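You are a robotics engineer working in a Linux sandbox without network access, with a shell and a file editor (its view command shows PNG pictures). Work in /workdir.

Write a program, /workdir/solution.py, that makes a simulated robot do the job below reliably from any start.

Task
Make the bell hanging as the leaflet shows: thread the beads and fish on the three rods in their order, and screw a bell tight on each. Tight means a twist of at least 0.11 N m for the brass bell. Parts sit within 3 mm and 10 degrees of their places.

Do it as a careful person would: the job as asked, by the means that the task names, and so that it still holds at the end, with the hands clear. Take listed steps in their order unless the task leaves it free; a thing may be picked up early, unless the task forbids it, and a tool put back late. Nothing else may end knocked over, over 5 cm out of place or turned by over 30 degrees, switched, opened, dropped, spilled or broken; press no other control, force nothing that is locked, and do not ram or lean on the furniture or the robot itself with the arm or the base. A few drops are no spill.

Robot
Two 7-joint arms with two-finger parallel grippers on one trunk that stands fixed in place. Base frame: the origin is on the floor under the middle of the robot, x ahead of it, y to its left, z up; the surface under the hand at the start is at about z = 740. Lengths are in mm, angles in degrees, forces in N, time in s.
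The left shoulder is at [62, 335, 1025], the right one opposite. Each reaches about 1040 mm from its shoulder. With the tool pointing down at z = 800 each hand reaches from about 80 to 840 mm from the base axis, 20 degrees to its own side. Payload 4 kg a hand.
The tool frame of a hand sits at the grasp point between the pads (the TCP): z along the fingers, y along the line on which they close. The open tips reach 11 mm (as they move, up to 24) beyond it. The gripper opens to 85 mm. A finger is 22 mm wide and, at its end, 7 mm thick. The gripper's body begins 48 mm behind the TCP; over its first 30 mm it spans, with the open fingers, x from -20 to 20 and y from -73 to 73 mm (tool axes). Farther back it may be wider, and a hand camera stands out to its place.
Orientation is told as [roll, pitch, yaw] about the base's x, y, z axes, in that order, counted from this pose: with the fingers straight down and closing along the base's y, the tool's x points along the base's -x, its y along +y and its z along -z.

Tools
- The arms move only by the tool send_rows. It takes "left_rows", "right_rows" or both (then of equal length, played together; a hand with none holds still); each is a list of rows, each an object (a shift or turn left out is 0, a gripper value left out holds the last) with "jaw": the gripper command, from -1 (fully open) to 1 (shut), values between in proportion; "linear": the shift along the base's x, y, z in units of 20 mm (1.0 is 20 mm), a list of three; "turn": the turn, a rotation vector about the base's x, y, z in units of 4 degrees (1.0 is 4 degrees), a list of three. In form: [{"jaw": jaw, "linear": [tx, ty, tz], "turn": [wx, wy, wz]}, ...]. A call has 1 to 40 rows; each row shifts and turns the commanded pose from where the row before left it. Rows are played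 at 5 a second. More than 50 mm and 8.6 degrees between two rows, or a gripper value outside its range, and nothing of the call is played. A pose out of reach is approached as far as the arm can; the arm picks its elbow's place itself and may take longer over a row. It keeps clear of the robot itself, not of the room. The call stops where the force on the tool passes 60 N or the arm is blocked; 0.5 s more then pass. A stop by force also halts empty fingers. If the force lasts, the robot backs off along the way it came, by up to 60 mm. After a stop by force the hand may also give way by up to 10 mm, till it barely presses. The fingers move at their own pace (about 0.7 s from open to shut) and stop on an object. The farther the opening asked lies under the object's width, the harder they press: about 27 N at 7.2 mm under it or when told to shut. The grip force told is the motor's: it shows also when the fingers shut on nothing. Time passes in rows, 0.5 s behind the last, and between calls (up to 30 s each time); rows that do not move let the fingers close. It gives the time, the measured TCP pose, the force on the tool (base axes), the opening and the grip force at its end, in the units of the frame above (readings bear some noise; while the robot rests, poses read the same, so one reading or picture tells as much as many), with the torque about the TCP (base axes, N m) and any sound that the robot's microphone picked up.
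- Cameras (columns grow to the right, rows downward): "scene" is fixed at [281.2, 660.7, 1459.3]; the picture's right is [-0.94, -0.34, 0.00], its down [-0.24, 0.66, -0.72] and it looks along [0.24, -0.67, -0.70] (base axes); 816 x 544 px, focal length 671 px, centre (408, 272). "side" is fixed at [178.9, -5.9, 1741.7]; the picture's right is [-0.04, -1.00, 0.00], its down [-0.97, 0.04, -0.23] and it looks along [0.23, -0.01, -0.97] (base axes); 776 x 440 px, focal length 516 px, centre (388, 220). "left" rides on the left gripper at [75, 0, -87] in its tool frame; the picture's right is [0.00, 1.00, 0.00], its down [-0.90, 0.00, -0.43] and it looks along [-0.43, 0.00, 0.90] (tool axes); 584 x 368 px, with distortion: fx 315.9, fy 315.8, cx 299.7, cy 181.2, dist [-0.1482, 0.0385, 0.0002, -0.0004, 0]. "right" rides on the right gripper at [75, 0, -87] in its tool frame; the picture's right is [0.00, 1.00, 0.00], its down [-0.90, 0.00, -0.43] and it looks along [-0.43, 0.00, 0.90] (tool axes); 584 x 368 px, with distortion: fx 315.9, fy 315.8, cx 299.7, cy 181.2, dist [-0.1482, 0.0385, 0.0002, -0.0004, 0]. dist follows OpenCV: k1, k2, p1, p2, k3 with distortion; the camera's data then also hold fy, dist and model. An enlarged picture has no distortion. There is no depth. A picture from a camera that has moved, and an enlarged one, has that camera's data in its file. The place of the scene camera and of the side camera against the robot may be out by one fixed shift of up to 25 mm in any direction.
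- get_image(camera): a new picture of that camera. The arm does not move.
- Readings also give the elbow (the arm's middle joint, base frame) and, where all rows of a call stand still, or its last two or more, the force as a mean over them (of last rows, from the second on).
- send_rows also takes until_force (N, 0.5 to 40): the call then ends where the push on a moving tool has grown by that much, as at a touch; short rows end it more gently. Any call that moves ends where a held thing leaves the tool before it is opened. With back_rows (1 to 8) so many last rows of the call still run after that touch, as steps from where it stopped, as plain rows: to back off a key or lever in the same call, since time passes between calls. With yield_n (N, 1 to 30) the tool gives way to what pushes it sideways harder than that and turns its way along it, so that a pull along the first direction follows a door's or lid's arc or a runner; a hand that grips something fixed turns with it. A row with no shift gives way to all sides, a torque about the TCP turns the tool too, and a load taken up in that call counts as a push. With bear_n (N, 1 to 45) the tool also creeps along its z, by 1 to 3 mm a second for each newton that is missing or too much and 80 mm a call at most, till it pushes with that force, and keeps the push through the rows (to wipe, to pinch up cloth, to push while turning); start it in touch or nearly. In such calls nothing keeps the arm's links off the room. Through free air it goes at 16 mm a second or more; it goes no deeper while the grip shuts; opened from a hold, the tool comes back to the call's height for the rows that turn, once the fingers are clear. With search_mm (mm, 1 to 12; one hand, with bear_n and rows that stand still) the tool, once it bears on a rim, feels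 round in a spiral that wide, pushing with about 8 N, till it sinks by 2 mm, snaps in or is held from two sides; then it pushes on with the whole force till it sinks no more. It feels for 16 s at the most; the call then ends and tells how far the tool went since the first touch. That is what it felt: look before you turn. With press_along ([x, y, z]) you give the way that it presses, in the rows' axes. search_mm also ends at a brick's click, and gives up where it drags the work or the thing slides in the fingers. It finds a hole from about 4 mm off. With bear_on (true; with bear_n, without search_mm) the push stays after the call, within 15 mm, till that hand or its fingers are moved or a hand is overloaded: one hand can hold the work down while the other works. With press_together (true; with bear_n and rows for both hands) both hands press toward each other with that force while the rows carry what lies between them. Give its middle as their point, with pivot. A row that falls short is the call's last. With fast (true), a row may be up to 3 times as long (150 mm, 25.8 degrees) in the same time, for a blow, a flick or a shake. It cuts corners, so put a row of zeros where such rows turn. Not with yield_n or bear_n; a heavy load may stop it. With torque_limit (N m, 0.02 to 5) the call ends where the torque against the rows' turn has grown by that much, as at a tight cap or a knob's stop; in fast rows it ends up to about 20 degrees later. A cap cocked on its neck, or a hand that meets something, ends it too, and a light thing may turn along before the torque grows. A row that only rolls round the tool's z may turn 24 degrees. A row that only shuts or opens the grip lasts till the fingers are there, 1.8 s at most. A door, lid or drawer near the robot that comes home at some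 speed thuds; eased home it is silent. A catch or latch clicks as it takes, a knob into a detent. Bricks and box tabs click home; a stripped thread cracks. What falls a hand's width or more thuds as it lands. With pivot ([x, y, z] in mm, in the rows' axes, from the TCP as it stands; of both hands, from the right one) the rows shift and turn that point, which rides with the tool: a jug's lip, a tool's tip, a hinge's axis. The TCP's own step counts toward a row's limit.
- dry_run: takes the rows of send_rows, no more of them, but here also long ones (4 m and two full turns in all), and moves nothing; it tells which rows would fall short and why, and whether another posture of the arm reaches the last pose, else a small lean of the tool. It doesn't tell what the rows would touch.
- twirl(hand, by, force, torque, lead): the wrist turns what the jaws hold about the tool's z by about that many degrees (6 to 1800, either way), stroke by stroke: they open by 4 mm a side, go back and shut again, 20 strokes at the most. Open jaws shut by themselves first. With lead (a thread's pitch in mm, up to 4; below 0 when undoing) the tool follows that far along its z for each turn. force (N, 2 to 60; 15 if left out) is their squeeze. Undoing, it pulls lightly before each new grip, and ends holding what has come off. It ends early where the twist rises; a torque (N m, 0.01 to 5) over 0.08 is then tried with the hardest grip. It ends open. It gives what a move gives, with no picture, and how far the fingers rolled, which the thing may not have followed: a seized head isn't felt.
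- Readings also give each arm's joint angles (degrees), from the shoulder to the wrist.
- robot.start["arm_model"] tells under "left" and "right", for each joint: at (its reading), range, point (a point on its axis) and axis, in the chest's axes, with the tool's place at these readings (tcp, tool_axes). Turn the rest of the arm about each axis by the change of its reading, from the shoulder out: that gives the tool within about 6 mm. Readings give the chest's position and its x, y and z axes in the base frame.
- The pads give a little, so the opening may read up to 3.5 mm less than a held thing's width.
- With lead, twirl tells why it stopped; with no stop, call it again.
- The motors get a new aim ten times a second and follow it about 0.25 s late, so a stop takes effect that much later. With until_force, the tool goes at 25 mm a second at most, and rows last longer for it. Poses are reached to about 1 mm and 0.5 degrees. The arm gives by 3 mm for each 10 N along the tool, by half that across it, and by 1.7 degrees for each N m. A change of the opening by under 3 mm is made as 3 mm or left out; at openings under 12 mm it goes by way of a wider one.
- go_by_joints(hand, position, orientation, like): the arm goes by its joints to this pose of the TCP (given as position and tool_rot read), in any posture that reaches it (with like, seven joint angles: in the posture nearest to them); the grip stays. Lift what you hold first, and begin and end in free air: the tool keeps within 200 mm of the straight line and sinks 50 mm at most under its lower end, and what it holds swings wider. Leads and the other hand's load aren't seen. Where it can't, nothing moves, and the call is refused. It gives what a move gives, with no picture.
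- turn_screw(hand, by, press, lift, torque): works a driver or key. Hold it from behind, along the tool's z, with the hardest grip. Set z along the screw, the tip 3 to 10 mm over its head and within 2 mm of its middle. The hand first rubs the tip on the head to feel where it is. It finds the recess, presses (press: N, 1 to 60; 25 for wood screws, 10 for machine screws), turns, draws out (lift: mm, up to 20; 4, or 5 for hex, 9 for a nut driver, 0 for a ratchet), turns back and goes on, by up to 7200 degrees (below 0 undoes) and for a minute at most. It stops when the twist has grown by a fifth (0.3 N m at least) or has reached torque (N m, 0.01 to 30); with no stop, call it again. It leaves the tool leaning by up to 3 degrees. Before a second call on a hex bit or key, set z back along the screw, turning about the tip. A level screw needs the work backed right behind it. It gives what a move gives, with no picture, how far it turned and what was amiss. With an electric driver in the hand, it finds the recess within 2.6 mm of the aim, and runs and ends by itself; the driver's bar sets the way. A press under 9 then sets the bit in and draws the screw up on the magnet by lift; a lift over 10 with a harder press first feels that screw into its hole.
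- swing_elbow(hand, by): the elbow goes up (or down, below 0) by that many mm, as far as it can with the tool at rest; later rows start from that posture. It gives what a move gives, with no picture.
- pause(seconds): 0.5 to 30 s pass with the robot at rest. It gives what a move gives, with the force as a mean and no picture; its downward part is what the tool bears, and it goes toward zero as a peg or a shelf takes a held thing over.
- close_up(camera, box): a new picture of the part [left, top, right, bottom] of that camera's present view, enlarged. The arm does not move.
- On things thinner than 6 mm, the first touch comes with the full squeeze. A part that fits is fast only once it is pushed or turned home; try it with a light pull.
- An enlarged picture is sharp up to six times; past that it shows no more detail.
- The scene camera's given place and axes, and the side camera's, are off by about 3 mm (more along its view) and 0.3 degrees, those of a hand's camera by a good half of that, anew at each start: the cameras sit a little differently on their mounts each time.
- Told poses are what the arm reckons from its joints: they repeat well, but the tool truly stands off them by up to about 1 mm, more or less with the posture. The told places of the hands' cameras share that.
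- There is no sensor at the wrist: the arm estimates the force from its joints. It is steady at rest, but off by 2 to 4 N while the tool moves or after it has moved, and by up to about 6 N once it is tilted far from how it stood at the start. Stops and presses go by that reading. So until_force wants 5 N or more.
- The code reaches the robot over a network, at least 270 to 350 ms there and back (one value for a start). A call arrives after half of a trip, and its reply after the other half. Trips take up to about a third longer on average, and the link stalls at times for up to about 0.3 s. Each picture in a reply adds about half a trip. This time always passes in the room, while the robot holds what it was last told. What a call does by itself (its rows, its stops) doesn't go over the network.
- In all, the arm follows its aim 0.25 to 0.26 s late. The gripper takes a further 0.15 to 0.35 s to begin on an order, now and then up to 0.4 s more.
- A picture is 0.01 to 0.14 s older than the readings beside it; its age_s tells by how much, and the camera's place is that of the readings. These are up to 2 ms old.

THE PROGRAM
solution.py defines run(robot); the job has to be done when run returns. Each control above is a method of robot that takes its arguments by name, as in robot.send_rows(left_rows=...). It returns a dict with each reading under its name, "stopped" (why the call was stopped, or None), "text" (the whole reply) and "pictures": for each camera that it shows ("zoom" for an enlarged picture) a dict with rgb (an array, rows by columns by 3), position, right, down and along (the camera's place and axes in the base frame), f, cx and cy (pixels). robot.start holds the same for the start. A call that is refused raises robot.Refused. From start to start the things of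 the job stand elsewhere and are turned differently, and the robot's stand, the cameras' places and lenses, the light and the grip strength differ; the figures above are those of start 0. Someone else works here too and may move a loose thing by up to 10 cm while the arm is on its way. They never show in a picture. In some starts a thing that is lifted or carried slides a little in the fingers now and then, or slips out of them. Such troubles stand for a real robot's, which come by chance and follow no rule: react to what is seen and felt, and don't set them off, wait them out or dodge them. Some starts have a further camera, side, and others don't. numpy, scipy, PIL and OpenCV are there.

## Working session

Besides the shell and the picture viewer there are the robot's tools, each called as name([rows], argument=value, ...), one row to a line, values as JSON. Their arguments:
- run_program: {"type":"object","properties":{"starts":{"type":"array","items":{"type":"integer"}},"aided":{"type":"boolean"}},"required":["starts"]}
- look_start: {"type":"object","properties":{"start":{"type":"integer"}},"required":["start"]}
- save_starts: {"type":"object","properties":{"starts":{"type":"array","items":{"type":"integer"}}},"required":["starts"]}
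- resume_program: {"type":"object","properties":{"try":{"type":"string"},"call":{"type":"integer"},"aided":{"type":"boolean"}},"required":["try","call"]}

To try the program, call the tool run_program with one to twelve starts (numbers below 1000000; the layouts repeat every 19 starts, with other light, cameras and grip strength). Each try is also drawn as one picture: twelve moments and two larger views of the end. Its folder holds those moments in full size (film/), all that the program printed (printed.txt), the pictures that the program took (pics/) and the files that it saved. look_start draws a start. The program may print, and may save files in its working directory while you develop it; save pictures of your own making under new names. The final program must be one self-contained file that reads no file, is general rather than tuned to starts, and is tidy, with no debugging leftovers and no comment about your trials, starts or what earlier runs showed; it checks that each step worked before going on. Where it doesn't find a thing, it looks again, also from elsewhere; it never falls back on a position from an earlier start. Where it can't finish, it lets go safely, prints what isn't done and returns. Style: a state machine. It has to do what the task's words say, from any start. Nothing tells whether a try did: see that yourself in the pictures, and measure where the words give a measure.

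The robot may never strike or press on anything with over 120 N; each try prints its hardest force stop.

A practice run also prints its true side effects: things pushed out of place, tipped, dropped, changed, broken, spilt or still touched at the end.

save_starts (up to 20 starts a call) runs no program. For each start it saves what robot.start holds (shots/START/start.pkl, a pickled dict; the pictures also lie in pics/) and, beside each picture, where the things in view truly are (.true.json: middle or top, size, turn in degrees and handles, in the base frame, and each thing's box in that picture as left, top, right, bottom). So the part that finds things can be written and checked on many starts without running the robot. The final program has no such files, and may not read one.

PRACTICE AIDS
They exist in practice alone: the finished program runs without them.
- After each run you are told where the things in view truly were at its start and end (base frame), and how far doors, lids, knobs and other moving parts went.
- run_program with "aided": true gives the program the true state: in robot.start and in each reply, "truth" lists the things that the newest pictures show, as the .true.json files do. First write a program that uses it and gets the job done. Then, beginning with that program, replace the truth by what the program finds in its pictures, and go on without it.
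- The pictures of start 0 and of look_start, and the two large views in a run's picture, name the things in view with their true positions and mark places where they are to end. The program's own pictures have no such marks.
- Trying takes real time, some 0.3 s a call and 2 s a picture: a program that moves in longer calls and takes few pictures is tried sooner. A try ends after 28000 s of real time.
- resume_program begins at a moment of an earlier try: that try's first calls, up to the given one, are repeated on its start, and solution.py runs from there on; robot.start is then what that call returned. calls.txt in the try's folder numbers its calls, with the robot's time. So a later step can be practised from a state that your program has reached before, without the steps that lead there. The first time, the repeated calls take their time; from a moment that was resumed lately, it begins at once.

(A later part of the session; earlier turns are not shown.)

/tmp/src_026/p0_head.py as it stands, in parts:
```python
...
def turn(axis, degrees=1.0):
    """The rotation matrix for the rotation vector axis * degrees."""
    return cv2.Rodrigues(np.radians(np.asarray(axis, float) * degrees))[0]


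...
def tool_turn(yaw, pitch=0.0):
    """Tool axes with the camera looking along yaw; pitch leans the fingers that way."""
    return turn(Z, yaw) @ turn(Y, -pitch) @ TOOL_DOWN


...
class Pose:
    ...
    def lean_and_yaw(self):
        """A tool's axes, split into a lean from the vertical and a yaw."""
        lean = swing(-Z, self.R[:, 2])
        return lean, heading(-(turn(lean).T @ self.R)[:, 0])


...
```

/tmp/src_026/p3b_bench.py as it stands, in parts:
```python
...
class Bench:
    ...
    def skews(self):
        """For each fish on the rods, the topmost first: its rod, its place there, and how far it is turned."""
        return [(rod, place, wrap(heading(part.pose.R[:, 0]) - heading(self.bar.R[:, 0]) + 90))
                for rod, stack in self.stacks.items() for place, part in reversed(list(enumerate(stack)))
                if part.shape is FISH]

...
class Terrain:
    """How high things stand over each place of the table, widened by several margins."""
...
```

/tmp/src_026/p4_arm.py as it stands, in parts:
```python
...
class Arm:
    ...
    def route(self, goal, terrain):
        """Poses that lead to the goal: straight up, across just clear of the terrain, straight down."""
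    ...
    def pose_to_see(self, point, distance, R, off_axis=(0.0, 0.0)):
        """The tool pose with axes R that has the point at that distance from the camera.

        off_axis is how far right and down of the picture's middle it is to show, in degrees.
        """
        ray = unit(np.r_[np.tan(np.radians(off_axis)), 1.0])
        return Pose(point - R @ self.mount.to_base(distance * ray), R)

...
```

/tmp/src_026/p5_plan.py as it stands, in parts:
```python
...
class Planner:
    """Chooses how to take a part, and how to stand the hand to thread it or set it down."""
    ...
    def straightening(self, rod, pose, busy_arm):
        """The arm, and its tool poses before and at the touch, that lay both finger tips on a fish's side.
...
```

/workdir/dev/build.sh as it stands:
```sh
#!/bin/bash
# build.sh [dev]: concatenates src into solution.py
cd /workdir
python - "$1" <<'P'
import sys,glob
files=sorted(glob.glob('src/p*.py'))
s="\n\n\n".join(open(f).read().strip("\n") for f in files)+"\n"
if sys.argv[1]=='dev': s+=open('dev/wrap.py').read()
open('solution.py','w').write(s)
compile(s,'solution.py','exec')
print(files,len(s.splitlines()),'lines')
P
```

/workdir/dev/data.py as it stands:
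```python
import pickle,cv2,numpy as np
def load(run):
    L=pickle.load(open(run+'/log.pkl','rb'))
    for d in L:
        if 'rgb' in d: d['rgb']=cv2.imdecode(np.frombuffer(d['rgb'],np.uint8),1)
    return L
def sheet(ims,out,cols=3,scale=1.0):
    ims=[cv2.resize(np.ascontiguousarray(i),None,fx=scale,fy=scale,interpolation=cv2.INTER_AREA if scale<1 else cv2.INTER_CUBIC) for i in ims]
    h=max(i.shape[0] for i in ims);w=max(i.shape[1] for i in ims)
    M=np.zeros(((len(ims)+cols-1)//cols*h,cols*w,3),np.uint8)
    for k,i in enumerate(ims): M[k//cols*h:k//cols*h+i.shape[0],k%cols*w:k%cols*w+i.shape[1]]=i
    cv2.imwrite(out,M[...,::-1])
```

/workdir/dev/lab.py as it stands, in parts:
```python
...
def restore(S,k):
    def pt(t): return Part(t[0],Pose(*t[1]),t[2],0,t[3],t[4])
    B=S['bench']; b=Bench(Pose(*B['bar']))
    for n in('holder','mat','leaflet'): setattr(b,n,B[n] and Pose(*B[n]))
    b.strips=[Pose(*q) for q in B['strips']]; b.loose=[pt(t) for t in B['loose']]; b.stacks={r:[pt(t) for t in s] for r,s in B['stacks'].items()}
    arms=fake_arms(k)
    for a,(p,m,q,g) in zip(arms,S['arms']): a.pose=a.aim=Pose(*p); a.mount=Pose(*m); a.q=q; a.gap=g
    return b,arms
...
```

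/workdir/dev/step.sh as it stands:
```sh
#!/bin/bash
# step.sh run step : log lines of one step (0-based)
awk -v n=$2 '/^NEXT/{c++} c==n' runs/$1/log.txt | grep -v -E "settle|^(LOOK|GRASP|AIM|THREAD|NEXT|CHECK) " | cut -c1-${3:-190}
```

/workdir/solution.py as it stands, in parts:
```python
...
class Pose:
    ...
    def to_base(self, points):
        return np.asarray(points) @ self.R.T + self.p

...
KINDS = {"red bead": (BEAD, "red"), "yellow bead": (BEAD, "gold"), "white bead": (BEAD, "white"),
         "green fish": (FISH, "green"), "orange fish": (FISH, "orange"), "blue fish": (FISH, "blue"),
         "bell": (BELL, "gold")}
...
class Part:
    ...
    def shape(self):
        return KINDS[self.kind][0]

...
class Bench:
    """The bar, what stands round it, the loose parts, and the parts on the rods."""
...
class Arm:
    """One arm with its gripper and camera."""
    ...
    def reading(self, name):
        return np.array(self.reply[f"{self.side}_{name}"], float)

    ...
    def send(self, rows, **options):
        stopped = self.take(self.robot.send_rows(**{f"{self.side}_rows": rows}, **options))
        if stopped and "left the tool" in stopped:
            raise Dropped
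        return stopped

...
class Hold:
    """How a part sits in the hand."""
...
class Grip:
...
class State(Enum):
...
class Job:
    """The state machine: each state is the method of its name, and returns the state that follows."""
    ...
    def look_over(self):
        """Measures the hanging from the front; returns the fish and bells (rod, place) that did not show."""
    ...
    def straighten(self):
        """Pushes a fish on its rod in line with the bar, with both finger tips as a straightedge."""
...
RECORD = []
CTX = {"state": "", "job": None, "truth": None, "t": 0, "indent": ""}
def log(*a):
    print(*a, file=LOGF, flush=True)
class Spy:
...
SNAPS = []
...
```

```bash
cd /workdir && dev/step.sh 026_start306 13 200 | head -120
```

```text
CHOOSE #568 t=1188 ('bell', 'middle')
    bell [608.7  86.7 755.4] tilt 66 yaw 89 sh 0.73  -> left middle cost 18.3 lean 16 yaw -0 slant 50 w 33+11 cpu 3.2
    bell [609.3  87.  754.2] tilt 66 yaw 87 sh 0.68  -> left middle cost 17.1 lean 16 yaw -4 slant 50 w 33+11 cpu 3.1
    fit v137 bell [609.5  86.8 754.2] tilt 66 yaw 87 sh 0.69 moved [ 0.2 -0.2 -0. ] 
    !! aim -> SET_DOWN
SET_DOWN #587 t=1231 
    hold v138 gap 32.4 held [ 0.8 -0.4 20.1] d [-0.1 -0.4 -0.3] dturn [ 0.4  1.  -0.5] slant 51 sh 0.73 
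    stop send_rows #590 stopped in row 24 (left hand): the held thing left the tool; the commanded pose is now the measured one [331.  -46.1 823.2]   [ 1.  -1.9  0.1] {} 
    EXC Dropped 
SEARCH #590 t=1239 ('bell', 'middle')
    loose 1 
    !! search -> CHOOSE
CHOOSE #599 t=1258 ('bell', 'middle')
    bell [339.5 -36.1 770.6] tilt 6 yaw -4 sh 0.58  -> right middle cost 0.4 lean 6 yaw -4 slant 0 w 33+11 cpu 0.4
    bell [337.2 -36.9 769.6] tilt 0 yaw -2 sh 0.80  -> right middle cost 0.1 lean 0 yaw -2 slant 0 w 33+11 cpu 2.7
    fit v144 bell [337.3 -36.6 769.4] tilt 0 yaw -2 sh 0.85 moved [ 0.1  0.3 -0.2] 
    hold v146 gap 32.4 held [ 1.6 -0.2 22.8] d [ 1.6 -0.2 -0.8] dturn [ 0.  -0.6 -0. ] slant 1 sh 0.66 
    rod middle [449.6  59.5 894.2] d [ 0.7 -0.   0.2]
    descent STOP depth -2.8 lat(tool) [-0.6 -0.1] F [ 0.1 -1.4  1.5]
    hold v147 gap 32.4 held [ 1.7 -0.2 22.6] d [ 0.1 -0.  -0.2] dturn [ 0.1  0.1 -0. ] slant 1 sh 0.65 
    !! thread -> AIM
    hold v149 gap 32.4 held [ 1.8 -0.2 22.5] d [ 0.1  0.  -0.1] dturn [ 0.   0.1 -0. ] slant 0 sh 0.66 
    rod middle [449.5  59.4 894.2] d [-0.  -0.   0.2]
    descent STOP depth 1.2 lat(tool) [1.  0.4] F [ 0.1 -0.7  3.2]
    hold v150 gap 32.4 held [ 1.8 -0.2 22.5] d [ 0. -0. -0.] dturn [ 0.1  0.1 -0. ] slant 0 sh 0.66 
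    !! thread -> AIM
    hold v152 gap 32.4 held [ 2.  -0.3 22.5] d [ 0.2 -0.  -0. ] dturn [0.1 0.7 0. ] slant 0 sh 0.66 
    rod middle [449.5  59.2 894.7] d [ 0.1 -0.2  0.7]
    descent STOP depth -2.9 lat(tool) [-0.3 -0.1] F [ 2.1 -1.8  1.2]
    hold v153 gap 32.4 held [ 1.9 -0.3 22.5] d [-0.1 -0.   0. ] dturn [-0. -0.  0.] slant 0 sh 0.68 
    !! thread -> AIM
    hold v155 gap 32.4 held [ 2.  -0.3 22.4] d [ 0.1 -0.  -0.1] dturn [0.1 0.1 0. ] slant 1 sh 0.68 
    rod middle [449.2  59.  894.6] d [0.1 0.  0.6]
    descent STOP depth 1.6 lat(tool) [0.  0.4] F [ 0.  -2.   2.3]
    hold v156 gap 32.4 held [ 1.9 -0.3 22.5] d [-0.1  0.   0.1] dturn [-0.  -0.3  0. ] slant 0 sh 0.69 
    !! thread -> AIM
    hold v158 gap 32.4 held [ 2.  -0.3 22.3] d [ 0.1 -0.  -0.1] dturn [0.  0.2 0. ] slant 1 sh 0.67 
    rod middle [449.4  59.  894.5] d [ 0.7 -0.   0.5]
    descent STOP depth -2.7 lat(tool) [0.4 0.9] F [ 1.5 -1.3  1.3]
    hold v159 gap 32.4 held [ 1.9 -0.3 22.4] d [-0.1  0.   0.1] dturn [-0.  -0.1  0. ] slant 0 sh 0.67 
    !! thread -> AIM
    hold v161 gap 32.4 held [ 1.9 -0.3 22.4] d [ 0.  -0.  -0.1] dturn [0.  0.1 0. ] slant 0 sh 0.68 
    rod middle [449.2  59.  894.3] d [-0.2  0.2  0.3]
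    descent STOP depth 1.4 lat(tool) [0.6 0.8] F [ 1.  -0.7  2.1]
    hold v162 gap 32.4 held [ 1.8 -0.3 22.4] d [-0.1 -0.   0. ] dturn [ 0.1 -0.3  0. ] slant 0 sh 0.67 
    !! thread -> AIM
    hold v164 gap 32.4 held [ 2.1 -0.3 22.3] d [ 0.2 -0.  -0. ] dturn [ 0.1  0.9 -0. ] slant 1 sh 0.67 
    rod middle [449.4  56.6 894.5] d [ 0.2 -2.3  0.5]
    descent STOP depth -2.8 lat(tool) [-0.5 -0.5] F [ 0.7 -0.8  3. ]
    hold v165 gap 32.4 held [ 2.  -0.3 22.4] d [-0.  0.  0.] dturn [-0.  0.  0.] slant 1 sh 0.72 
    !! thread -> AIM
    hold v167 gap 32.4 held [ 2.1 -0.3 22.3] d [ 0.  -0.  -0.1] dturn [ 0.1 -0.   0. ] slant 1 sh 0.68 
    rod middle [449.7  57.1 894.5] d [0.3 0.5 0.5]
    descent ok depth 1.7 lat(tool) [-0.3  0. ] F [ 0.3 -1.3  7.9]
    fit v168 bell [449.3  57.2 910.3] tilt 0 yaw -88 sh 0.86 moved [-0.2 -0.1  1.3] 
TIGHTEN #704 t=1392 
    stop twirl #712 None [449.8  57.  924. ] [  0.3   0.1 129.1] -84.7 [ 1.  -1.8  1.4] {'fingers rolled': 500.0, 'strokes': 4} 
    stop twirl #713 None [450.4  56.  923.7] [  0.4  -0.5 169.3] -52.1 [-0.8 -2.4 -0.5] {'fingers rolled': 500.0, 'strokes': 5} 
    stop twirl #714 the twist at the wrist rose to the torque asked for [450.   56.2 923.5] [  0.7   0.1 115.1] -101.1 [ 1.1 -1.4  1.1] {'fingers rolled': 452.0, 'strokes': 5} 
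INSPECT #718 t=1540 
    fit v170 green fish [449.3 143.1 808.4] tilt 0 yaw -90 sh 0.63 moved [-0.1  0.5 -0.1] 
    fit v171 bell [449.3 148.5 860.2] tilt 0 yaw -85 sh 0.78 moved [-0.1  0.2  0. ] 
    fit v172 orange fish [449.6  52.7 808.7] tilt 0 yaw -90 sh 0.62 moved [-0.   0.1  0.2] 
    fit v173 blue fish [449.   52.8 854.6] tilt 0 yaw -98 sh 0.62 moved [0.2 0.1 0. ] 
    fit v174 bell [449.4  58.6 906.4] tilt 0 yaw -90 sh 0.75 moved [-0.2  0.2  0.4] 
    fit v175 green fish [450.3 -37.7 808.9] tilt 1 yaw -89 sh 0.64 moved [ 0.5 -0.3  0.5] 
    fit v176 bell [449.7 -31.6 860.6] tilt 0 yaw -89 sh 0.77 moved [-0.1  0.1  0.1] 
    !! inspect -> LOOSEN
LOOSEN #730 t=1553 
    stop twirl #738 None [449.8  59.  920.9] [0.  0.  9.8] 124.1 [ 0.8 -1.8  2.4] {'fingers rolled': -100.0, 'strokes': 2} 
INSPECT #740 t=1583 
    fit v178 green fish [448.9 143.5 808.6] tilt 0 yaw -90 sh 0.64 moved [-0.1  0.6  0.1] 
    fit v179 bell [448.9 148.9 860.4] tilt 0 yaw -76 sh 0.78 moved [-0.1  0.1  0.2] 
    fit v180 orange fish [449.7  53.1 808.8] tilt 0 yaw -89 sh 0.62 moved [-0.1  0.1  0.3] 
    fit v181 blue fish [449.   53.2 854.7] tilt 1 yaw -98 sh 0.63 moved [0.  0.1 0.2] 
    fit v182 bell [449.4  58.8 906.7] tilt 0 yaw -90 sh 0.76 moved [-0.3  0.1  0.3] 
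    fit v183 green fish [450.9 -37.3 808.8] tilt 0 yaw -89 sh 0.64 moved [ 0.4 -0.3  0.4] 
    fit v184 bell [450.2 -31.3 860.6] tilt 0 yaw -90 sh 0.77 moved [-0.2 -0.  -0. ] 
    !! inspect -> STRAIGHTEN
STRAIGHTEN #751 t=1588 
INSPECT #758 t=1606 
    fit v186 green fish [448.8 143.4 808.5] tilt 0 yaw -90 sh 0.63 moved [-0.2  0.5 -0. ] 
    fit v187 bell [448.8 148.8 860.2] tilt 0 yaw -74 sh 0.77 moved [-0.2  0.1 -0.1] 
    fit v188 orange fish [449.8  52.9 808.7] tilt 0 yaw -88 sh 0.61 moved [-0.  -0.   0.2] 
    fit v189 blue fish [450.1  53.3 854.5] tilt 1 yaw -90 sh 0.64 moved [0.6 0.4 0. ] 
    fit v190 bell [449.4  58.7 906.5] tilt 0 yaw -88 sh 0.76 moved [-0.1  0.1 -0.1] 
    fit v191 green fish [450.6 -37.5 808.8] tilt 1 yaw -89 sh 0.65 moved [ 0.4 -0.4  0.3] 
    fit v192 bell [450.  -31.4 860.5] tilt 0 yaw -87 sh 0.77 moved [-0.1 -0.1 -0. ] 
    !! inspect -> TIGHTEN
TIGHTEN #769 t=1612 
    stop twirl #777 the twist at the wrist rose to the torque asked for [450.3  57.8 921.6] [   0.    -0.1 -131.1] -0.8 [-0.6  0.3  0.7] {'fingers rolled': 99.0, 'strokes': 3} 
INSPECT #781 t=1652 
    fit v194 green fish [449.3 144.1 808.5] tilt 0 yaw -90 sh 0.63 moved [-0.2  0.6 -0. ] 
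    fit v195 bell [449.2 149.5 860.3] tilt 0 yaw -79 sh 0.78 moved [-0.2  0.2  0. ] 
    fit v196 orange fish [450.   53.6 808.7] tilt 0 yaw -88 sh 0.62 moved [0.  0.  0.3] 
    fit v197 blue fish [450.3  54.  854.5] tilt 1 yaw -91 sh 0.64 moved [0.6 0.4 0. ] 
    fit v198 bell [449.8  59.6 906.3] tilt 0 yaw -88 sh 0.76 moved [-0.   0.3  0.3] 
    fit v199 green fish [450.8 -36.7 808.9] tilt 1 yaw -89 sh 0.64 moved [ 0.5 -0.3  0.5] 
    fit v200 bell [450.1 -30.6 860.6] tilt 0 yaw -87 sh 0.77 moved [-0.1  0.1  0. ] 
```

```bash
cd /workdir && dev/step.sh 026_start307 13 200 | head -90
```

```text
CHOOSE #600 t=1278 ('bell', 'middle')
    bell [ 426.5 -229.7  764. ] tilt 73 yaw -179 sh 0.56  -> right middle cost 19.3 lean 25 yaw 84 slant 50 w 33+11 cpu 3.5
    bell [ 425.7 -229.4  762.5] tilt 72 yaw -180 sh 0.63  -> right middle cost 18.8 lean 25 yaw 83 slant 50 w 33+11 cpu 5.3
    fit v149 bell [ 425.9 -229.3  762.5] tilt 71 yaw -180 sh 0.59 moved [0.1 0.1 0.1] 
    !! aim -> SET_DOWN
SET_DOWN #617 t=1321 
    hold v150 gap 33.3 held [ 2.8 -0.3 23.4] d [ 1.9 -0.3 -0.1] dturn [ 0.3  1.5 -0.4] slant 52 sh 0.79 
CHOOSE #623 t=1334 ('bell', 'middle')
    bell [331.4  -0.1 768.5] tilt 0 yaw -150 sh 0.00  -> right middle cost 0.6 lean 0 yaw 135 slant 0 w 33+11 cpu 0.5
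    bell [330.6   1.1 768.8] tilt 1 yaw 1 sh 0.82  -> right middle cost 0.1 lean 1 yaw 136 slant 0 w 33+11 cpu 3.0
    fit v154 bell [330.4   1.2 768.7] tilt 0 yaw -0 sh 0.92 moved [-0.2  0.1 -0.1] 
    hold v156 gap 33.3 held [ 2.9 -0.  23.2] d [ 2.9 -0.  -0.4] dturn [-0.1  0.   0. ] slant 0 sh 0.89 
    rod middle [451.4  11.2 894.1] d [-0.1 -0.2  0.1]
    descent ok depth 4.4 lat(tool) [-0.4  0.6] F [-2.8 -1.2  3.1]
    fit v157 bell [450.5  11.  910.1] tilt 0 yaw -91 sh 0.93 moved [ 0.2 -0.4  1.1] 
TIGHTEN #654 t=1381 
    stop twirl #661 None [450.5  11.3 923.4] [ -0.4   0.  129.6] -82.5 [-1.9 -0.8 -0.1] {'fingers rolled': 500.0, 'strokes': 4} 
    stop twirl #662 None [450.2  11.5 923.2] [ -0.5   0.4 169.7] -46.5 [-2.2 -1.   0. ] {'fingers rolled': 500.0, 'strokes': 5} 
    stop twirl #663 the grip shut on nothing [444.6  10.5 918.7] [  -1.3   -0.1 -179.1] 3.2 [-0.9  0.4  0.6] {'fingers rolled': 375.0, 'strokes': 8} 
INSPECT #665 t=1552 
    fit v159 green fish [455.1  97.2 810.2] tilt 1 yaw -90 sh 0.60 moved [0.1 0.3 1.7] 
    fit v160 bell [455.8 101.4 863.4] tilt 1 yaw -93 sh 0.49 moved [ 0.8 -1.2  3. ] 
    fit v161 orange fish [454.6   7.  810.7] tilt 1 yaw -90 sh 0.62 moved [-0.3  0.1  2.1] 
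    fit v162 blue fish [454.2   7.1 854.2] tilt 0 yaw -96 sh 0.16 moved [-0.1  0.2 -0.3] 
    NOT SEEN middle 3 v162
    fit v163 bell [455.1  12.4 910.6] tilt 0 yaw -93 sh 0.40 moved [ 0.2 -0.2  0.6] 
    fit v164 green fish [454.6 -83.7 810.3] tilt 1 yaw -91 sh 0.59 moved [-0.1 -0.6  1.8] 
    fit v165 bell [455.7 -76.9 863.3] tilt 1 yaw -83 sh 0.48 moved [0.9 0.5 3.2] 
    !! inspect -> INSPECT
INSPECT #676 t=1562 
    fit v167 green fish [455.5  97.1 809.4] tilt 1 yaw -90 sh 0.61 moved [-0.8  0.2  0.9] 
    fit v168 bell [457.3 102.1 863.3] tilt 4 yaw -94 sh 0.69 moved [ 0.9 -0.5 -0.1] 
    fit v169 orange fish [456.    6.8 809.1] tilt 1 yaw -89 sh 0.53 moved [-0.3 -0.1  0.6] 
    fit v170 blue fish [456.6   7.2 857.3] tilt 1 yaw -92 sh 0.59 moved [0.6 0.2 2.8] 
    fit v171 bell [456.9  13.9 910.6] tilt 3 yaw -91 sh 0.56 moved [ 0.6  1.3 -0. ] 
    fit v172 green fish [455.4 -84.2 809.6] tilt 1 yaw -90 sh 0.48 moved [-0.7 -1.1  1.1] 
    fit v173 bell [457.1 -76.4 863.3] tilt 4 yaw -80 sh 0.68 moved [1.  0.9 0. ] 
    !! inspect -> TIGHTEN
TIGHTEN #687 t=1582 
    stop send_rows #695 stopped in row 6 (right hand): the force on the tool changed by as much as was asked; the commanded pose now l [457.6  13.2 941.4]   [-1.3 -1.   5.3] {} 
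    EXC Blocked the hand met something over the bell
RECOVER #695 t=1610 
    !! recover -> INSPECT
INSPECT #697 t=1614 
    fit v175 green fish [450.6  97.4 809. ] tilt 0 yaw -91 sh 0.64 moved [0.4 0.5 0.5] 
    fit v176 bell [450.3 102.7 860.2] tilt 0 yaw -86 sh 0.74 moved [ 0.  0. -3.] 
    fit v177 orange fish [450.5   7.5 809. ] tilt 1 yaw -89 sh 0.62 moved [0.2 0.5 0.5] 
    fit v178 blue fish [450.5   6.8 854.3] tilt 1 yaw -93 sh 0.64 moved [ 0.5 -0.1 -0.2] 
    fit v179 bell [450.2  12.6 909.9] tilt 1 yaw -90 sh 0.31 moved [-0.2 -0.1 -0.7] 
    NOT SEEN middle 5 v179
    fit v180 green fish [450.9 -83.4 808.3] tilt 1 yaw -90 sh 0.66 moved [ 0.5 -0.3 -0.2] 
    fit v181 bell [450.4 -77.5 859.9] tilt 0 yaw -79 sh 0.76 moved [ 0.  -0.1 -3.4] 
    !! inspect -> INSPECT
INSPECT #709 t=1623 
    fit v183 green fish [450.8  97.2 809.2] tilt 1 yaw -90 sh 0.66 moved [0.5 0.5 0.7] 
    fit v184 bell [450.4 102.6 860.3] tilt 0 yaw -83 sh 0.77 moved [0.1 0.1 0. ] 
    fit v185 orange fish [451.1   7.2 808.8] tilt 0 yaw -89 sh 0.62 moved [0.5 0.4 0.3] 
    fit v186 blue fish [450.6   6.5 854.6] tilt 1 yaw -92 sh 0.64 moved [ 0.4 -0.3  0.2] 
    fit v187 bell [450.5  12.5 906.5] tilt 0 yaw -77 sh 0.75 moved [ 0.1 -0.  -4.1] 
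    fit v188 green fish [450.8 -83.6 809.1] tilt 1 yaw -90 sh 0.64 moved [ 0.2 -0.4  0.6] 
    fit v189 bell [450.5 -77.8 860.3] tilt 0 yaw -74 sh 0.74 moved [ 0.  -0.2  0.4] 
    !! inspect -> TIGHTEN
TIGHTEN #720 t=1641 
    stop twirl #726 the twist at the wrist rose to the torque asked for [449.6  11.8 921.2] [   0.1   -0.1 -135. ] 33.7 [-0.8 -0.9  0.3] {'fingers rolled': 95.0, 'strokes': 3} 
INSPECT #728 t=1677 
    fit v191 green fish [450.3  97.6 809.1] tilt 0 yaw -90 sh 0.64 moved [0.4 0.6 0.5] 
    fit v192 bell [450.  103.  860.2] tilt 0 yaw -84 sh 0.80 moved [ 0.1  0.1 -0.1] 
    fit v193 orange fish [450.7   7.7 808.8] tilt 0 yaw -90 sh 0.61 moved [0.1 0.6 0.4] 
    fit v194 blue fish [450.5   7.  854.3] tilt 1 yaw -94 sh 0.64 moved [ 0.3 -0.1 -0.2] 
    fit v195 bell [450.7  12.8 905.9] tilt 0 yaw -85 sh 0.75 moved [ 0.1  0.  -0.1] 
    fit v196 green fish [451.6 -83.3 808.3] tilt 0 yaw -90 sh 0.65 moved [ 0.3 -0.4 -0.1] 
    fit v197 bell [451.1 -77.4 859.8] tilt 0 yaw -76 sh 0.76 moved [-0.1 -0.3 -0.5] 
```

```bash
cd /workdir && tail -50 runs/023_start82/solution.py | cut -c1-240; echo ------; tail -40 runs/016_start54/solution.py | cut -c1-240
```

```text
        self.fly(Pose(np.array([360.0, 480.0 * self.sign, 1080.0]), tool_turn(90 * self.sign)), terrain)

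    def pose_to_see(self, point, distance, R, off_axis=(0.0, 0.0)):
        """The tool pose with axes R that has the point at that distance from the camera.

        off_axis is how far right and down of the picture's middle it is to show, in degrees.
        """
        ray = unit(np.r_[np.tan(np.radians(off_axis)), 1.0])
        return Pose(point - R @ self.mount.to_base(distance * ray), R)

    def picture(self, point=None, radius=None):
        """An enlarged picture that shows a ball around the point, or else the whole view."""
        height, width = self.lens["rgb"].shape[:2]
        box = np.array([0.0, 0.0, width, height])
        if point is not None:
            seen = (self.pose @ self.mount).to_local(point)
            x = seen[:2] / seen[2]
            k1, k2 = self.lens["dist"][:2]
            middle = (x * (1 + k1 * (x @ x) + k2 * (x @ x) ** 2) * self.lens["f"]
                      + [self.lens["cx"], self.lens["cy"]])
            half = np.array([width / height, 1.0]) * np.clip(
                radius * self.lens["f"] / seen[2], height / 12, height / 2)
            middle = np.clip(middle, half, box[2:] - half)
            box = np.r_[middle - half, middle + half]
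        picture = self.robot.close_up(camera=self.side, box=[int(round(b)) for b in box])["pictures"]["zoom"]
        return View(picture, self.pose, self.gap, self.mount)



MODEL={'left': {'at': [17.96, 34.99, -22.54, 54.79, 12.67, 92.31, 143.75], 'range': [[-175.0, 175.0], [-126.0, 126.0], [-175.0, 175.0], [2.0, 145.0], [-175.0, 175.0], [-117.0, 117.0], [-175.0, 175.0]], 'point': [[60.0, 330.0, -128.4], [61.7

np.set_printoptions(precision=0, suppress=True, linewidth=200)
def run(robot):
    st=dict(robot.start); st["arm_model"]=MODEL
    K=Kinematics(st,"left")
    q=np.array(st["left_joint angles"])
    home = Pose(np.array([400.0, 280.0, 1100.0]), tool_turn(90))
    goal=K.solve(home); print(q,goal)
    def go(qs,like=True):
        pose=K.forward(qs)[0]
        angles = Rotation.from_matrix(pose.R @ TOOL_DOWN).as_euler("xyz", degrees=True)
        try:
            r=robot.go_by_joints(hand="left",position=pose.p.tolist(),orientation=angles.tolist(),like=qs.tolist())
            print("to",qs,pose.p,pose.R[:,2]*100,"got",np.array(r["left_joint angles"]),np.array(r["left_position"]),r["stopped"],r["t"],r["left_finger_gap"])
        except robot.Refused as e: print("to",qs,pose.p,"REFUSED",e)


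    for qs in np.linspace(q,goal,int(np.abs(goal-q).max()/25)+2)[1:]: go(qs)
    for qs in np.linspace(goal,q,int(np.abs(goal-q).max()/25)+2)[1:-1]: go(qs)
    for qs in np.linspace(q,goal,int(np.abs(goal-q).max()/40)+2)[1:]: go(qs)
------
        self.shunned = []
        return State.CHOOSE if self.todo else State.FINISH

    # ------------------------------------------------------------ states: mishaps and the end

    def recover(self):
        """Backs off after a move that failed, and takes the step up again."""
        arm = self.arm
        arm.aim = arm.pose
        arm.line(arm.joints.within_reach(arm.aim.shifted(40 * Z)), 10)
        if self.bench is None or self.bench.leaflet is None:
            return State.READY
        if self.hold:
            return State.AIM if self.grip.rod else State.SET_DOWN
        return State.CHOOSE

    def finish(self):
        if self.hold:
            self.visits.clear()
            self.grip.rod = None
            self.set_down()
        self.arm.park(self.terrain())
        return State.DONE


def run(robot):
    Job(robot).run()
def run(robot):
    np.set_printoptions(precision=2,suppress=True,linewidth=200)
    for side in('left','right'):
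        a=Arm(robot,side); print(side,'start',a.mount.p,turn_of(a.mount.R))
        def m(tag):
            r=robot.get_image(camera=side); c=camera_pose(r['pictures'][side]); M=a.pose.inverse()@c
            print(' ',tag,M.p,turn_of(M.R),side+'_position' in r, end='')
            a.take(robot.pause(seconds=.5)); M=a.pose.inverse()@c; print(' after pause',M.p)
        m('still')
        a.go_home(); m('home'); a.park(None); m('park')
        a.fly(Pose(np.array([450,0,1000.]),tool_turn(0)),None); m('a')
        a.fly(Pose(np.array([450,0,950.]),tool_turn(200*a.sign,-20)),None); m('b')
        a.park(None)
```

```bash
cd /workdir && cat > /tmp/t50.py <<'P'
exec(open('/workdir/dev/lab.py').read())
S=pickle.load(open('/workdir/runs/026_start305/snaps.pkl','rb'))
for s in S:
    if s['state']=='straighten':
        b,arms=restore(s,305); pl=Planner(b,arms); arm=[a for a in arms if a.side==s['arm']][0]
        rod,place,skew=max(b.skews(),key=lambda k:abs(k[2]))
        pose=b.stacks[rod][place].pose@Pose(0*Z,turn(Z,np.clip(-skew,-20,20)))
        a,before,touch=pl.straightening(rod,pose,arm)
        print(s['n'],skew,a.side,'from',arm.pose.p,arm.pose.lean_and_yaw(),'before',before.p,before.lean_and_yaw(),'touch',touch.p,'bar',b.bar.p)
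        a.gap=41
        for p in a.route(before,Terrain(b)): print('   ',p.p,p.lean_and_yaw())
        a.aim=a.pose=before
        goal=a.pose_to_see(b.bar.p+55*Z,290,tool_turn(0,30),(0,-10))
        print('back')
        for p in a.route(goal,Terrain(b)): print('   ',p.p,p.lean_and_yaw())
P
python /tmp/t50.py
```

```text
245 -32.95873155782135 left from [603.3   8.7 998. ] (array([  0.31, -30.1 ,   0.  ]), 0.2537769967673379) before [638.41  17.16 812.51] (array([-12.2 , -53.63,   0.  ]), -12.815916997322285) touch [667.67  10.51 812.51] bar [700.     8.79 777.  ]
    [603.3   8.7 998. ] (array([  0.31, -30.1 ,   0.  ]), 0.25377699676733795)
    [603.3   8.7 998. ] (array([  0.31, -30.1 ,   0.  ]), 0.2537769967673379)
    [608.32   9.91 971.5 ] (array([ -1.47, -33.46,   0.  ]), -1.6133221452454523)
    [613.33  11.12 945.  ] (array([ -3.26, -36.82,   0.  ]), -3.4804212872582556)
    [618.35  12.33 918.51] (array([ -5.05, -40.18,   0.  ]), -5.347520429271057)
    [623.37  13.54 892.01] (array([ -6.84, -43.55,   0.  ]), -7.21461957128386)
    [628.38  14.74 865.51] (array([ -8.62, -46.91,   0.  ]), -9.08171871329666)
    [633.4   15.95 839.01] (array([-10.41, -50.27,   0.  ]), -10.948817855309493)
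    [638.41  17.16 836.67] (array([-12.2 , -53.63,   0.  ]), -12.81591699732227)
    [638.41  17.16 836.67] (array([-12.2 , -53.63,   0.  ]), -12.81591699732228)
    [638.41  17.16 812.51] (array([-12.2 , -53.63,   0.  ]), -12.815916997322278)
    [638.41  17.16 812.51] (array([-12.2 , -53.63,   0.  ]), -12.815916997322285)
back
    [638.41  17.16 836.67] (array([-12.2 , -53.63,   0.  ]), -12.815916997322283)
    [638.41  17.16 836.67] (array([-12.2 , -53.63,   0.  ]), -12.815916997322285)
    [633.19  15.96 839.01] (array([-10.46, -50.25,   0.  ]), -10.985071711990537)
    [627.96  14.76 865.51] (array([ -8.71, -46.88,   0.  ]), -9.15422642665878)
    [622.73  13.57 892.  ] (array([ -6.97, -43.5 ,   0.  ]), -7.323381141327027)
    [617.51  12.37 918.5 ] (array([ -5.23, -40.13,   0.  ]), -5.492535855995268)
    [612.28  11.17 944.99] (array([ -3.49, -36.75,   0.  ]), -3.6616905706635134)
    [607.05   9.97 971.49] (array([ -1.74, -33.38,   0.  ]), -1.8308452853317587)
    [601.82   8.77 997.98] (array([  0., -30.,   0.]), -0.0)
    [601.82   8.77 997.98] (array([  0., -30.,   0.]), -0.0)
    [601.82   8.77 997.98] (array([  0., -30.,   0.]), -0.0)
    [601.82   8.77 997.98] (array([  0., -30.,   0.]), -0.0)
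259 -12.428748829676351 left from [603.6   9.2 997.8] (array([  0.42, -30.  ,   0.  ]), 0.1071800810371199) before [638.8    3.53 812.51] (array([ -0.02, -55.  ,   0.  ]), -0.017854055961148172) touch [668.8    3.52 812.51] bar [700.71   9.01 777.  ]
    [603.6   9.2 997.8] (array([  0.42, -30.  ,   0.  ]), 0.1071800810371199)
    [603.6   9.2 997.8] (array([  0.42, -30.  ,   0.  ]), 0.1071800810371199)
    [608.63   8.39 971.33] (array([  0.36, -33.57,   0.  ]), 0.08931806146595114)
    [613.66   7.58 944.86] (array([  0.29, -37.14,   0.  ]), 0.07145604189477023)
    [618.69   6.77 918.39] (array([  0.23, -40.71,   0.  ]), 0.053594022323589306)
    [623.71   5.96 891.92] (array([  0.17, -44.29,   0.  ]), 0.035732002752408426)
    [628.74   5.15 865.45] (array([  0.11, -47.86,   0.  ]), 0.017869983181227494)
    [633.77   4.34 838.98] (array([  0.05, -51.43,   0.  ]), 7.963610046601466e-06)
    [638.8    3.53 836.67] (array([ -0.02, -55.  ,   0.  ]), -0.01785405596113429)
    [638.8    3.53 836.67] (array([ -0.02, -55.  ,   0.  ]), -0.017854055961146472)
    [638.8    3.53 812.51] (array([ -0.02, -55.  ,   0.  ]), -0.01785405596114647)
    [638.8    3.53 812.51] (array([ -0.02, -55.  ,   0.  ]), -0.017854055961148172)
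back
    [638.8    3.53 836.67] (array([ -0.02, -55.  ,   0.  ]), -0.01785405596114817)
    [638.8    3.53 836.67] (array([ -0.02, -55.  ,   0.  ]), -0.017854055961148172)
    [633.62   4.31 839.01] (array([ -0.01, -51.43,   0.  ]), -0.015303476538118338)
    [628.44   5.09 865.51] (array([ -0.01, -47.86,   0.  ]), -0.012752897115096628)
    [623.26   5.87 892.  ] (array([ -0.01, -44.29,   0.  ]), -0.01020231769207492)
    [618.07   6.65 918.5 ] (array([ -0.01, -40.71,   0.  ]), -0.007651738269053212)
    [612.89   7.43 944.99] (array([ -0.  , -37.14,   0.  ]), -0.0051011588460315015)
    [607.71   8.2  971.49] (array([ -0.  , -33.57,   0.  ]), -0.002550579423009791)
    [602.53   8.98 997.98] (array([  0., -30.,   0.]), -0.0)
    [602.53   8.98 997.98] (array([  0., -30.,   0.]), -0.0)
    [602.53   8.98 997.98] (array([  0., -30.,   0.]), -0.0)
    [602.53   8.98 997.98] (array([  0., -30.,   0.]), -0.0)
```

```bash
cd /workdir && cat > dev/resume.py <<'P'
# usage: resume.py RUN CALL [hookfile] : solution.py that takes up the recorded job state at that call
import sys,pickle,subprocess,base64
run,call=sys.argv[1],int(sys.argv[2])
subprocess.run(['/workdir/dev/build.sh','dev'])
S=[s for s in pickle.load(open(f'/workdir/runs/{run}/snaps.pkl','rb')) if s['n']==call][-1]
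k=int(run.split('start')[-1])
st=pickle.load(open(f'/workdir/shots/{k%19}/start.pkl','rb'))
import numpy as np
def plain(o):
    if isinstance(o,np.ndarray): return o.tolist()
    if isinstance(o,np.generic): return o.item()
    if isinstance(o,dict): return {k:plain(v) for k,v in o.items()}
    if isinstance(o,(list,tuple)): return [plain(v) for v in o]
    if isinstance(o,set): return list(o)
    return o
code=f'''
SNAP={plain(S)!r}
MODEL={plain(st["arm_model"])!r}
def PO(t): return t and Pose(np.array(t[0]),np.array(t[1]))
def resumed_job(robot):
    st=dict(robot.pause(seconds=0.5)); st["arm_model"]=MODEL
    st["pictures"]={{s:robot.get_image(camera=s)["pictures"][s] for s in("left","right")}}
    spy=Spy(robot); spy.start=st; spy.n=SNAP["n"]; CTX["n"]=spy.n
    j=CTX["job"]=Job(spy); B=SNAP["bench"]; b=j.bench=Bench(PO(B["bar"]))
    pt=lambda t: Part(t[0],PO(t[1]),t[2],0,t[3],t[4])
    for n in("holder","mat","leaflet"): setattr(b,n,PO(B[n]))
    b.strips=[PO(q) for q in B["strips"]]; b.loose=[pt(t) for t in B["loose"]]; b.stacks={{r:[pt(t) for t in s] for r,s in B["stacks"].items()}}
    for a,t in zip(j.arms,SNAP["arms"]): a.mount=PO(t[1])
    j.arm=j.arms[SNAP["arm"]=="right"]; j.todo=[tuple(t) for t in SNAP["todo"]]; j.tight=set(SNAP["tight"]); j.planner=Planner(b,j.arms)
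    if SNAP["hold"]:
        kind,held,w,o=SNAP["hold"]; j.hold=Hold(KINDS[kind][0],PO(held),w,o); j.arm.load=j.hold.held.to_base(j.hold.shape.points)
        j.grip=Grip(j.arm,Part(kind,j.arm.pose@j.hold.held),j.rod,j.arm.pose,j.hold,0)
    return j
def run(robot):
    global LOGF
    LOGF=open("log.txt","w"); job=resumed_job(robot)
    try: body(job,robot)
    except Exception:
        log(traceback.format_exc()); print(traceback.format_exc()[-900:])
    finally:
        pickle.dump(RECORD,open("log.pkl","wb")); pickle.dump(SNAPS,open("snaps.pkl","wb"))
def body(job,robot):
    first=State[SNAP["state"].upper()]
    job.ready=lambda:first
    job.run()
'''
with open('/workdir/solution.py','a') as f:
    f.write(code)
    if len(sys.argv)>3: f.write(open(sys.argv[3]).read())
P
cat > /tmp/h1.py <<'P'
def body(job,robot):
    job.visits[State.STRAIGHTEN]=2
    arm=job.arm; send=Arm.send; n=[0]
    def send2(s,rows,**o):
        r=send(s,rows,**o); n[0]+=1
        z=robot.close_up(camera="left",box=[0,0,584,368])
        T=[(t["name"][:8],t["centre"],t["yaw"],t["tilt"]) for t in z.get("truth",[]) if t["name"] in("hanging bar","orange fish","green fish")and t["centre"][0]>650]
        print(n[0],len(rows),o,r and r[:30],s.pose.p,s.reading("ft_force"),T)
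        return r
    Arm.send=send2
    job.straighten(); job.look_over()
P
python dev/resume.py 026_start305 259 /tmp/h1.py && python -c "compile(open('/workdir/solution.py').read(),'s','exec')"
```

```text
['src/p0_head.py', 'src/p1_shapes.py', 'src/p2_vision.py', 'src/p3_find.py', 'src/p3b_bench.py', 'src/p4_arm.py', 'src/p5_plan.py', 'src/p6_job.py'] 2249 lines
```

resume_program(try="026_start305", call=259, aided=true)

```text
start 305: the program ran to its end; ended at 577 s after 24 calls; force stops 0; side effects: none; picture: runs/027_start305/film.png
truly, at the start (base frame, mm): red barrel bead middle [570.0, -195.0, 756.0], turned -90.0 degrees; green fish middle [586.0, -79.0, 762.0], turned -150.0 degrees; yellow barrel bead middle [625.0, 72.0, 756.0], turned -69.0 degrees; yellow barrel bead middle [630.0, -205.0, 756.0], turned -90.0 degrees; orange fish middle [689.0, 222.0, 772.0], turned -13.0 degrees; white barrel bead middle [573.0, -157.0, 756.0], turned -26.0 degrees; blue fish middle [563.0, 77.0, 762.0], turned 118.0 degrees; red barrel bead middle [565.0, 137.0, 756.0], turned 31.0 degrees; red barrel bead middle [524.0, -74.0, 756.0], turned 141.0 degrees; green fish middle [503.0, 199.0, 762.0], turned 114.0 degrees; yellow barrel bead middle [682.0, 361.0, 751.0], turned 150.0 degrees; brass bell middle [672.0, -167.0, 768.0], turned 85.0 degrees; brass bell middle [554.0, -239.0, 768.0], turned -177.0 degrees; brass bell middle [829.0, -12.0, 768.0], turned -83.0 degrees; fish peg strip middle [665.0, 210.0, 763.0], turned -90.0 degrees; hanging bar middle [700.0, 10.0, 825.0], turned -90.0 degrees
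truly, at the end (base frame, mm): red barrel bead middle [701.0, -80.0, 785.0], turned -123.0 degrees; green fish middle [700.0, 94.0, 808.0], turned -90.0 degrees; yellow barrel bead middle [700.0, 9.0, 785.0], turned -48.0 degrees; yellow barrel bead middle [630.0, -205.0, 756.0], turned -90.0 degrees; orange fish middle [701.0, 3.0, 808.0], turned -90.0 degrees; white barrel bead middle [573.0, -157.0, 756.0], turned -26.0 degrees; blue fish middle [563.0, 77.0, 762.0], turned 118.0 degrees; red barrel bead middle [701.0, 100.0, 785.0], turned 59.0 degrees; red barrel bead middle [524.0, -74.0, 756.0], turned 141.0 degrees; green fish middle [503.0, 199.0, 762.0], turned 114.0 degrees; yellow barrel bead middle [682.0, 361.0, 751.0], turned 150.0 degrees; brass bell middle [672.0, -167.0, 768.0], turned 85.0 degrees; brass bell middle [554.0, -239.0, 768.0], turned -177.0 degrees; brass bell middle [829.0, -12.0, 768.0], turned -83.0 degrees; hanging bar middle [700.0, 9.0, 825.0], turned -90.0 degrees; bar holder middle [700.0, 10.0, 758.0], turned -90.0 degrees
1 1 {} None [603.4   9.3 998. ] [-0.6 -1.9 -0.9] [('green fi', [700.0, 94.0, 808.0], -90.0, 0), ('orange f', [700.0, 4.0, 808.0], -102.0, 0), ('hanging ', [700.0, 9.0, 825.0], -90.0, 0)]
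2 12 {} None [639.4   3.6 812.9] [ 0.8 -2.6 -1.2] [('green fi', [700.0, 94.0, 808.0], -90.0, 0), ('orange f', [700.0, 4.0, 808.0], -102.0, 0), ('hanging ', [700.0, 9.0, 825.0], -90.0, 0)]
3 16 {'until_force': 6} None [669.4   4.1 812.8] [-1.2 -1.6 -1.3] [('green fi', [700.0, 94.0, 808.0], -90.0, 0), ('orange f', [701.0, 4.0, 808.0], -90.0, 0), ('hanging ', [700.0, 9.0, 825.0], -90.0, 0)]
4 1 {} None [669.4   4.1 812.9] [-1.  -1.2 -1.4] [('green fi', [700.0, 94.0, 808.0], -90.0, 0), ('orange f', [701.0, 4.0, 808.0], -90.0, 0), ('hanging ', [700.0, 9.0, 825.0], -90.0, 0)]
5 1 {} None [669.9   3.4 813.2] [-1.9  0.2 -1. ] [('green fi', [701.0, 94.0, 809.0], -90.0, 0), ('orange f', [701.0, 3.0, 809.0], -90.0, 0), ('hanging ', [701.0, 9.0, 825.0], -90.0, 0)]
6 4 {} None [638.6   4.2 813.1] [ 1.7 -0.5 -2.1] [('green fi', [700.0, 94.0, 808.0], -90.0, 0), ('orange f', [701.0, 3.0, 808.0], -90.0, 0), ('hanging ', [700.0, 9.0, 825.0], -90.0, 0)]
7 12 {} None [602.3   9.  998.6] [ 0.9 -1.1 -2.7] [('green fi', [700.0, 94.0, 808.0], -90.0, 0), ('orange f', [701.0, 3.0, 808.0], -90.0, 0), ('hanging ', [700.0, 9.0, 825.0], -90.0, 0)]
8 1 {} None [602.3   9.  998.5] [ 1.  -0.9 -2.7] [('green fi', [700.0, 94.0, 808.0], -90.0, 0), ('orange f', [701.0, 3.0, 808.0], -90.0, 0), ('hanging ', [700.0, 9.0, 825.0], -90.0, 0)]
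```

```bash
cd /workdir && cat > solution.py <<'P'
import numpy as np
def run(robot):
    s=robot.start
    print(s["text"][:900])
    def look(tag):
        z=robot.close_up(camera="left",box=[0,0,584,368])
        print(tag,[(t["name"][:8],t["centre"],t["yaw"],t["tilt"]) for t in z.get("truth",[]) if t["name"] in("hanging bar","orange fish","green fish")and t["centre"][0]>650])
    look("start")
    robot.get_image(camera="scene")
    for i in range(4):
        r=robot.send_rows(left_rows=[{"linear":[-0.1,0,0]}]); look(r["left_position"])
P
```

```text
(no output)
```

resume_program(try="026_start305", call=266, aided=true)

```text
start 305: the program ran to its end; ended at 570 s after 10 calls; force stops 0; side effects: bh bar tipped; bh fish does not stay where it was left; bh bead does not stay where it was left; bh fish does not stay where it was left; bh bead does not stay where it was left; bh bead does not stay where it was left; picture: runs/028_start305/film.png
truly, at the start (base frame, mm): red barrel bead middle [570.0, -195.0, 756.0], turned -90.0 degrees; green fish middle [586.0, -79.0, 762.0], turned -150.0 degrees; yellow barrel bead middle [625.0, 72.0, 756.0], turned -69.0 degrees; yellow barrel bead middle [630.0, -205.0, 756.0], turned -90.0 degrees; orange fish middle [689.0, 222.0, 772.0], turned -13.0 degrees; white barrel bead middle [573.0, -157.0, 756.0], turned -26.0 degrees; blue fish middle [563.0, 77.0, 762.0], turned 118.0 degrees; red barrel bead middle [565.0, 137.0, 756.0], turned 31.0 degrees; red barrel bead middle [524.0, -74.0, 756.0], turned 141.0 degrees; green fish middle [503.0, 199.0, 762.0], turned 114.0 degrees; yellow barrel bead middle [682.0, 361.0, 751.0], turned 150.0 degrees; brass bell middle [672.0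, -167.0, 768.0], turned 85.0 degrees; brass bell middle [554.0, -239.0, 768.0], turned -177.0 degrees; brass bell middle [829.0, -12.0, 768.0], turned -83.0 degrees; fish peg strip middle [665.0, 210.0, 763.0], turned -90.0 degrees; hanging bar middle [700.0, 10.0, 825.0], turned -90.0 degrees
truly, at the end (base frame, mm): red barrel bead middle [801.0, -81.0, 769.0], turned -68.0 degrees; green fish middle [808.0, 93.0, 766.0], turned -95.0 degrees; yellow barrel bead middle [772.0, 10.0, 773.0], turned 130.0 degrees; yellow barrel bead middle [630.0, -205.0, 756.0], turned -90.0 degrees; orange fish middle [796.0, 7.0, 776.0], turned -77.0 degrees; white barrel bead middle [573.0, -157.0, 756.0], turned -26.0 degrees; blue fish middle [563.0, 77.0, 762.0], turned 118.0 degrees; red barrel bead middle [784.0, 99.0, 771.0], turned 105.0 degrees; red barrel bead middle [524.0, -74.0, 756.0], turned 141.0 degrees; green fish middle [503.0, 199.0, 762.0], turned 114.0 degrees; yellow barrel bead middle [682.0, 361.0, 751.0], turned 150.0 degrees; brass bell middle [672.0, -167.0, 768.0], turned 85.0 degrees; brass bell middle [554.0, -239.0, 768.0], turned -177.0 degrees; brass bell middle [829.0, -12.0, 768.0], turned -83.0 degrees; black project board middle [665.0, 10.0, 744.0], turned -90.0 degrees; bar holder middle [703.0, 10.0, 758.0], turned -90.0 degrees
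t: 561.7
left_position: [670.7, 3.3, 812.6]
left_tool_rot: [0.1, -55.1, 0.3]
left_ft_force: [-0.4, -2.0, -0.6]
left_torque: [0.17, 0.04, 0.2]
left_finger_gap: 41.2
left_gripper_force: 0.0
left_joint angles: [19.1, 62.7, -38.9, 97.5, 122.8, 63.9, 47.9]
left_elbow: [414.0, 215.0, 1221.0]
right_position: [361.1, -479.8, 1078.0]
right_tool_rot: [-0.1, -0.1, -90.1]
right_ft_force: [1.4, 0.8, 2.4]
right_torque: [-0.26, 0.26, -0.23]
right_finger_gap: 31.9
right_gripper_force: 0.1
right_joint angles: [-47.5, 4.7, -22.9, 96.1, 2.0, 79.6, 114.3]
right_elbow: [77.0, -357.9, 1444.0]
left joints allow a turn about the tool's z of: [230.0, -280.0]
chest position: [0.2, 0.2, 1024.9]
chest axes: [[1.0, 0.0, 0.0], [0.0, 1.0, 0.0], [0.0, 0.0, 1.0]]
start [('green fi', [808.0, 93.0, 766.0], -95.0, 98), ('orange f', [795.0, 7.0, 777.0], -75.0, 98)]
[668.4, 3.8, 812.5] [('green fi', [808.0, 93.0, 766.0], -95.0, 98), ('orange f', [795.0, 7.0, 777.0], -75.0, 98)]
[666.2, 3.7, 813.3] [('green fi', [808.0, 93.0, 766.0], -95.0, 98), ('orange f', [796.0, 7.0, 776.0], -76.0, 98)]
[664.8, 3.6, 812.6] [('green fi', [808.0, 93.0, 766.0], -95.0, 98), ('orange f', [796.0, 7.0, 776.0], -76.0, 98)]
[662.8, 3.9, 812.3] [('green fi', [808.0, 93.0, 766.0], -95.0, 98), ('orange f', [796.0, 7.0, 776.0], -77.0, 98)]
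```

```bash
cd /workdir && cat > solution.py <<'P'
import numpy as np
def run(robot):
    s=robot.start
    print({k:s[k] for k in s if k.startswith("left") or k in("t","stopped")})
    def look(tag):
        z=robot.close_up(camera="left",box=[0,0,584,368])
        print(tag,[(t["name"][:8],t["centre"],t["yaw"],t["tilt"]) for t in z.get("truth",[]) if t["name"] in("hanging bar","bar holder","orange fish","green fish")and t["centre"][0]>650])
    look("start")
    robot.get_image(camera="scene")
    robot.pause(seconds=1); look("later")
P
```

```text
(no output)
```

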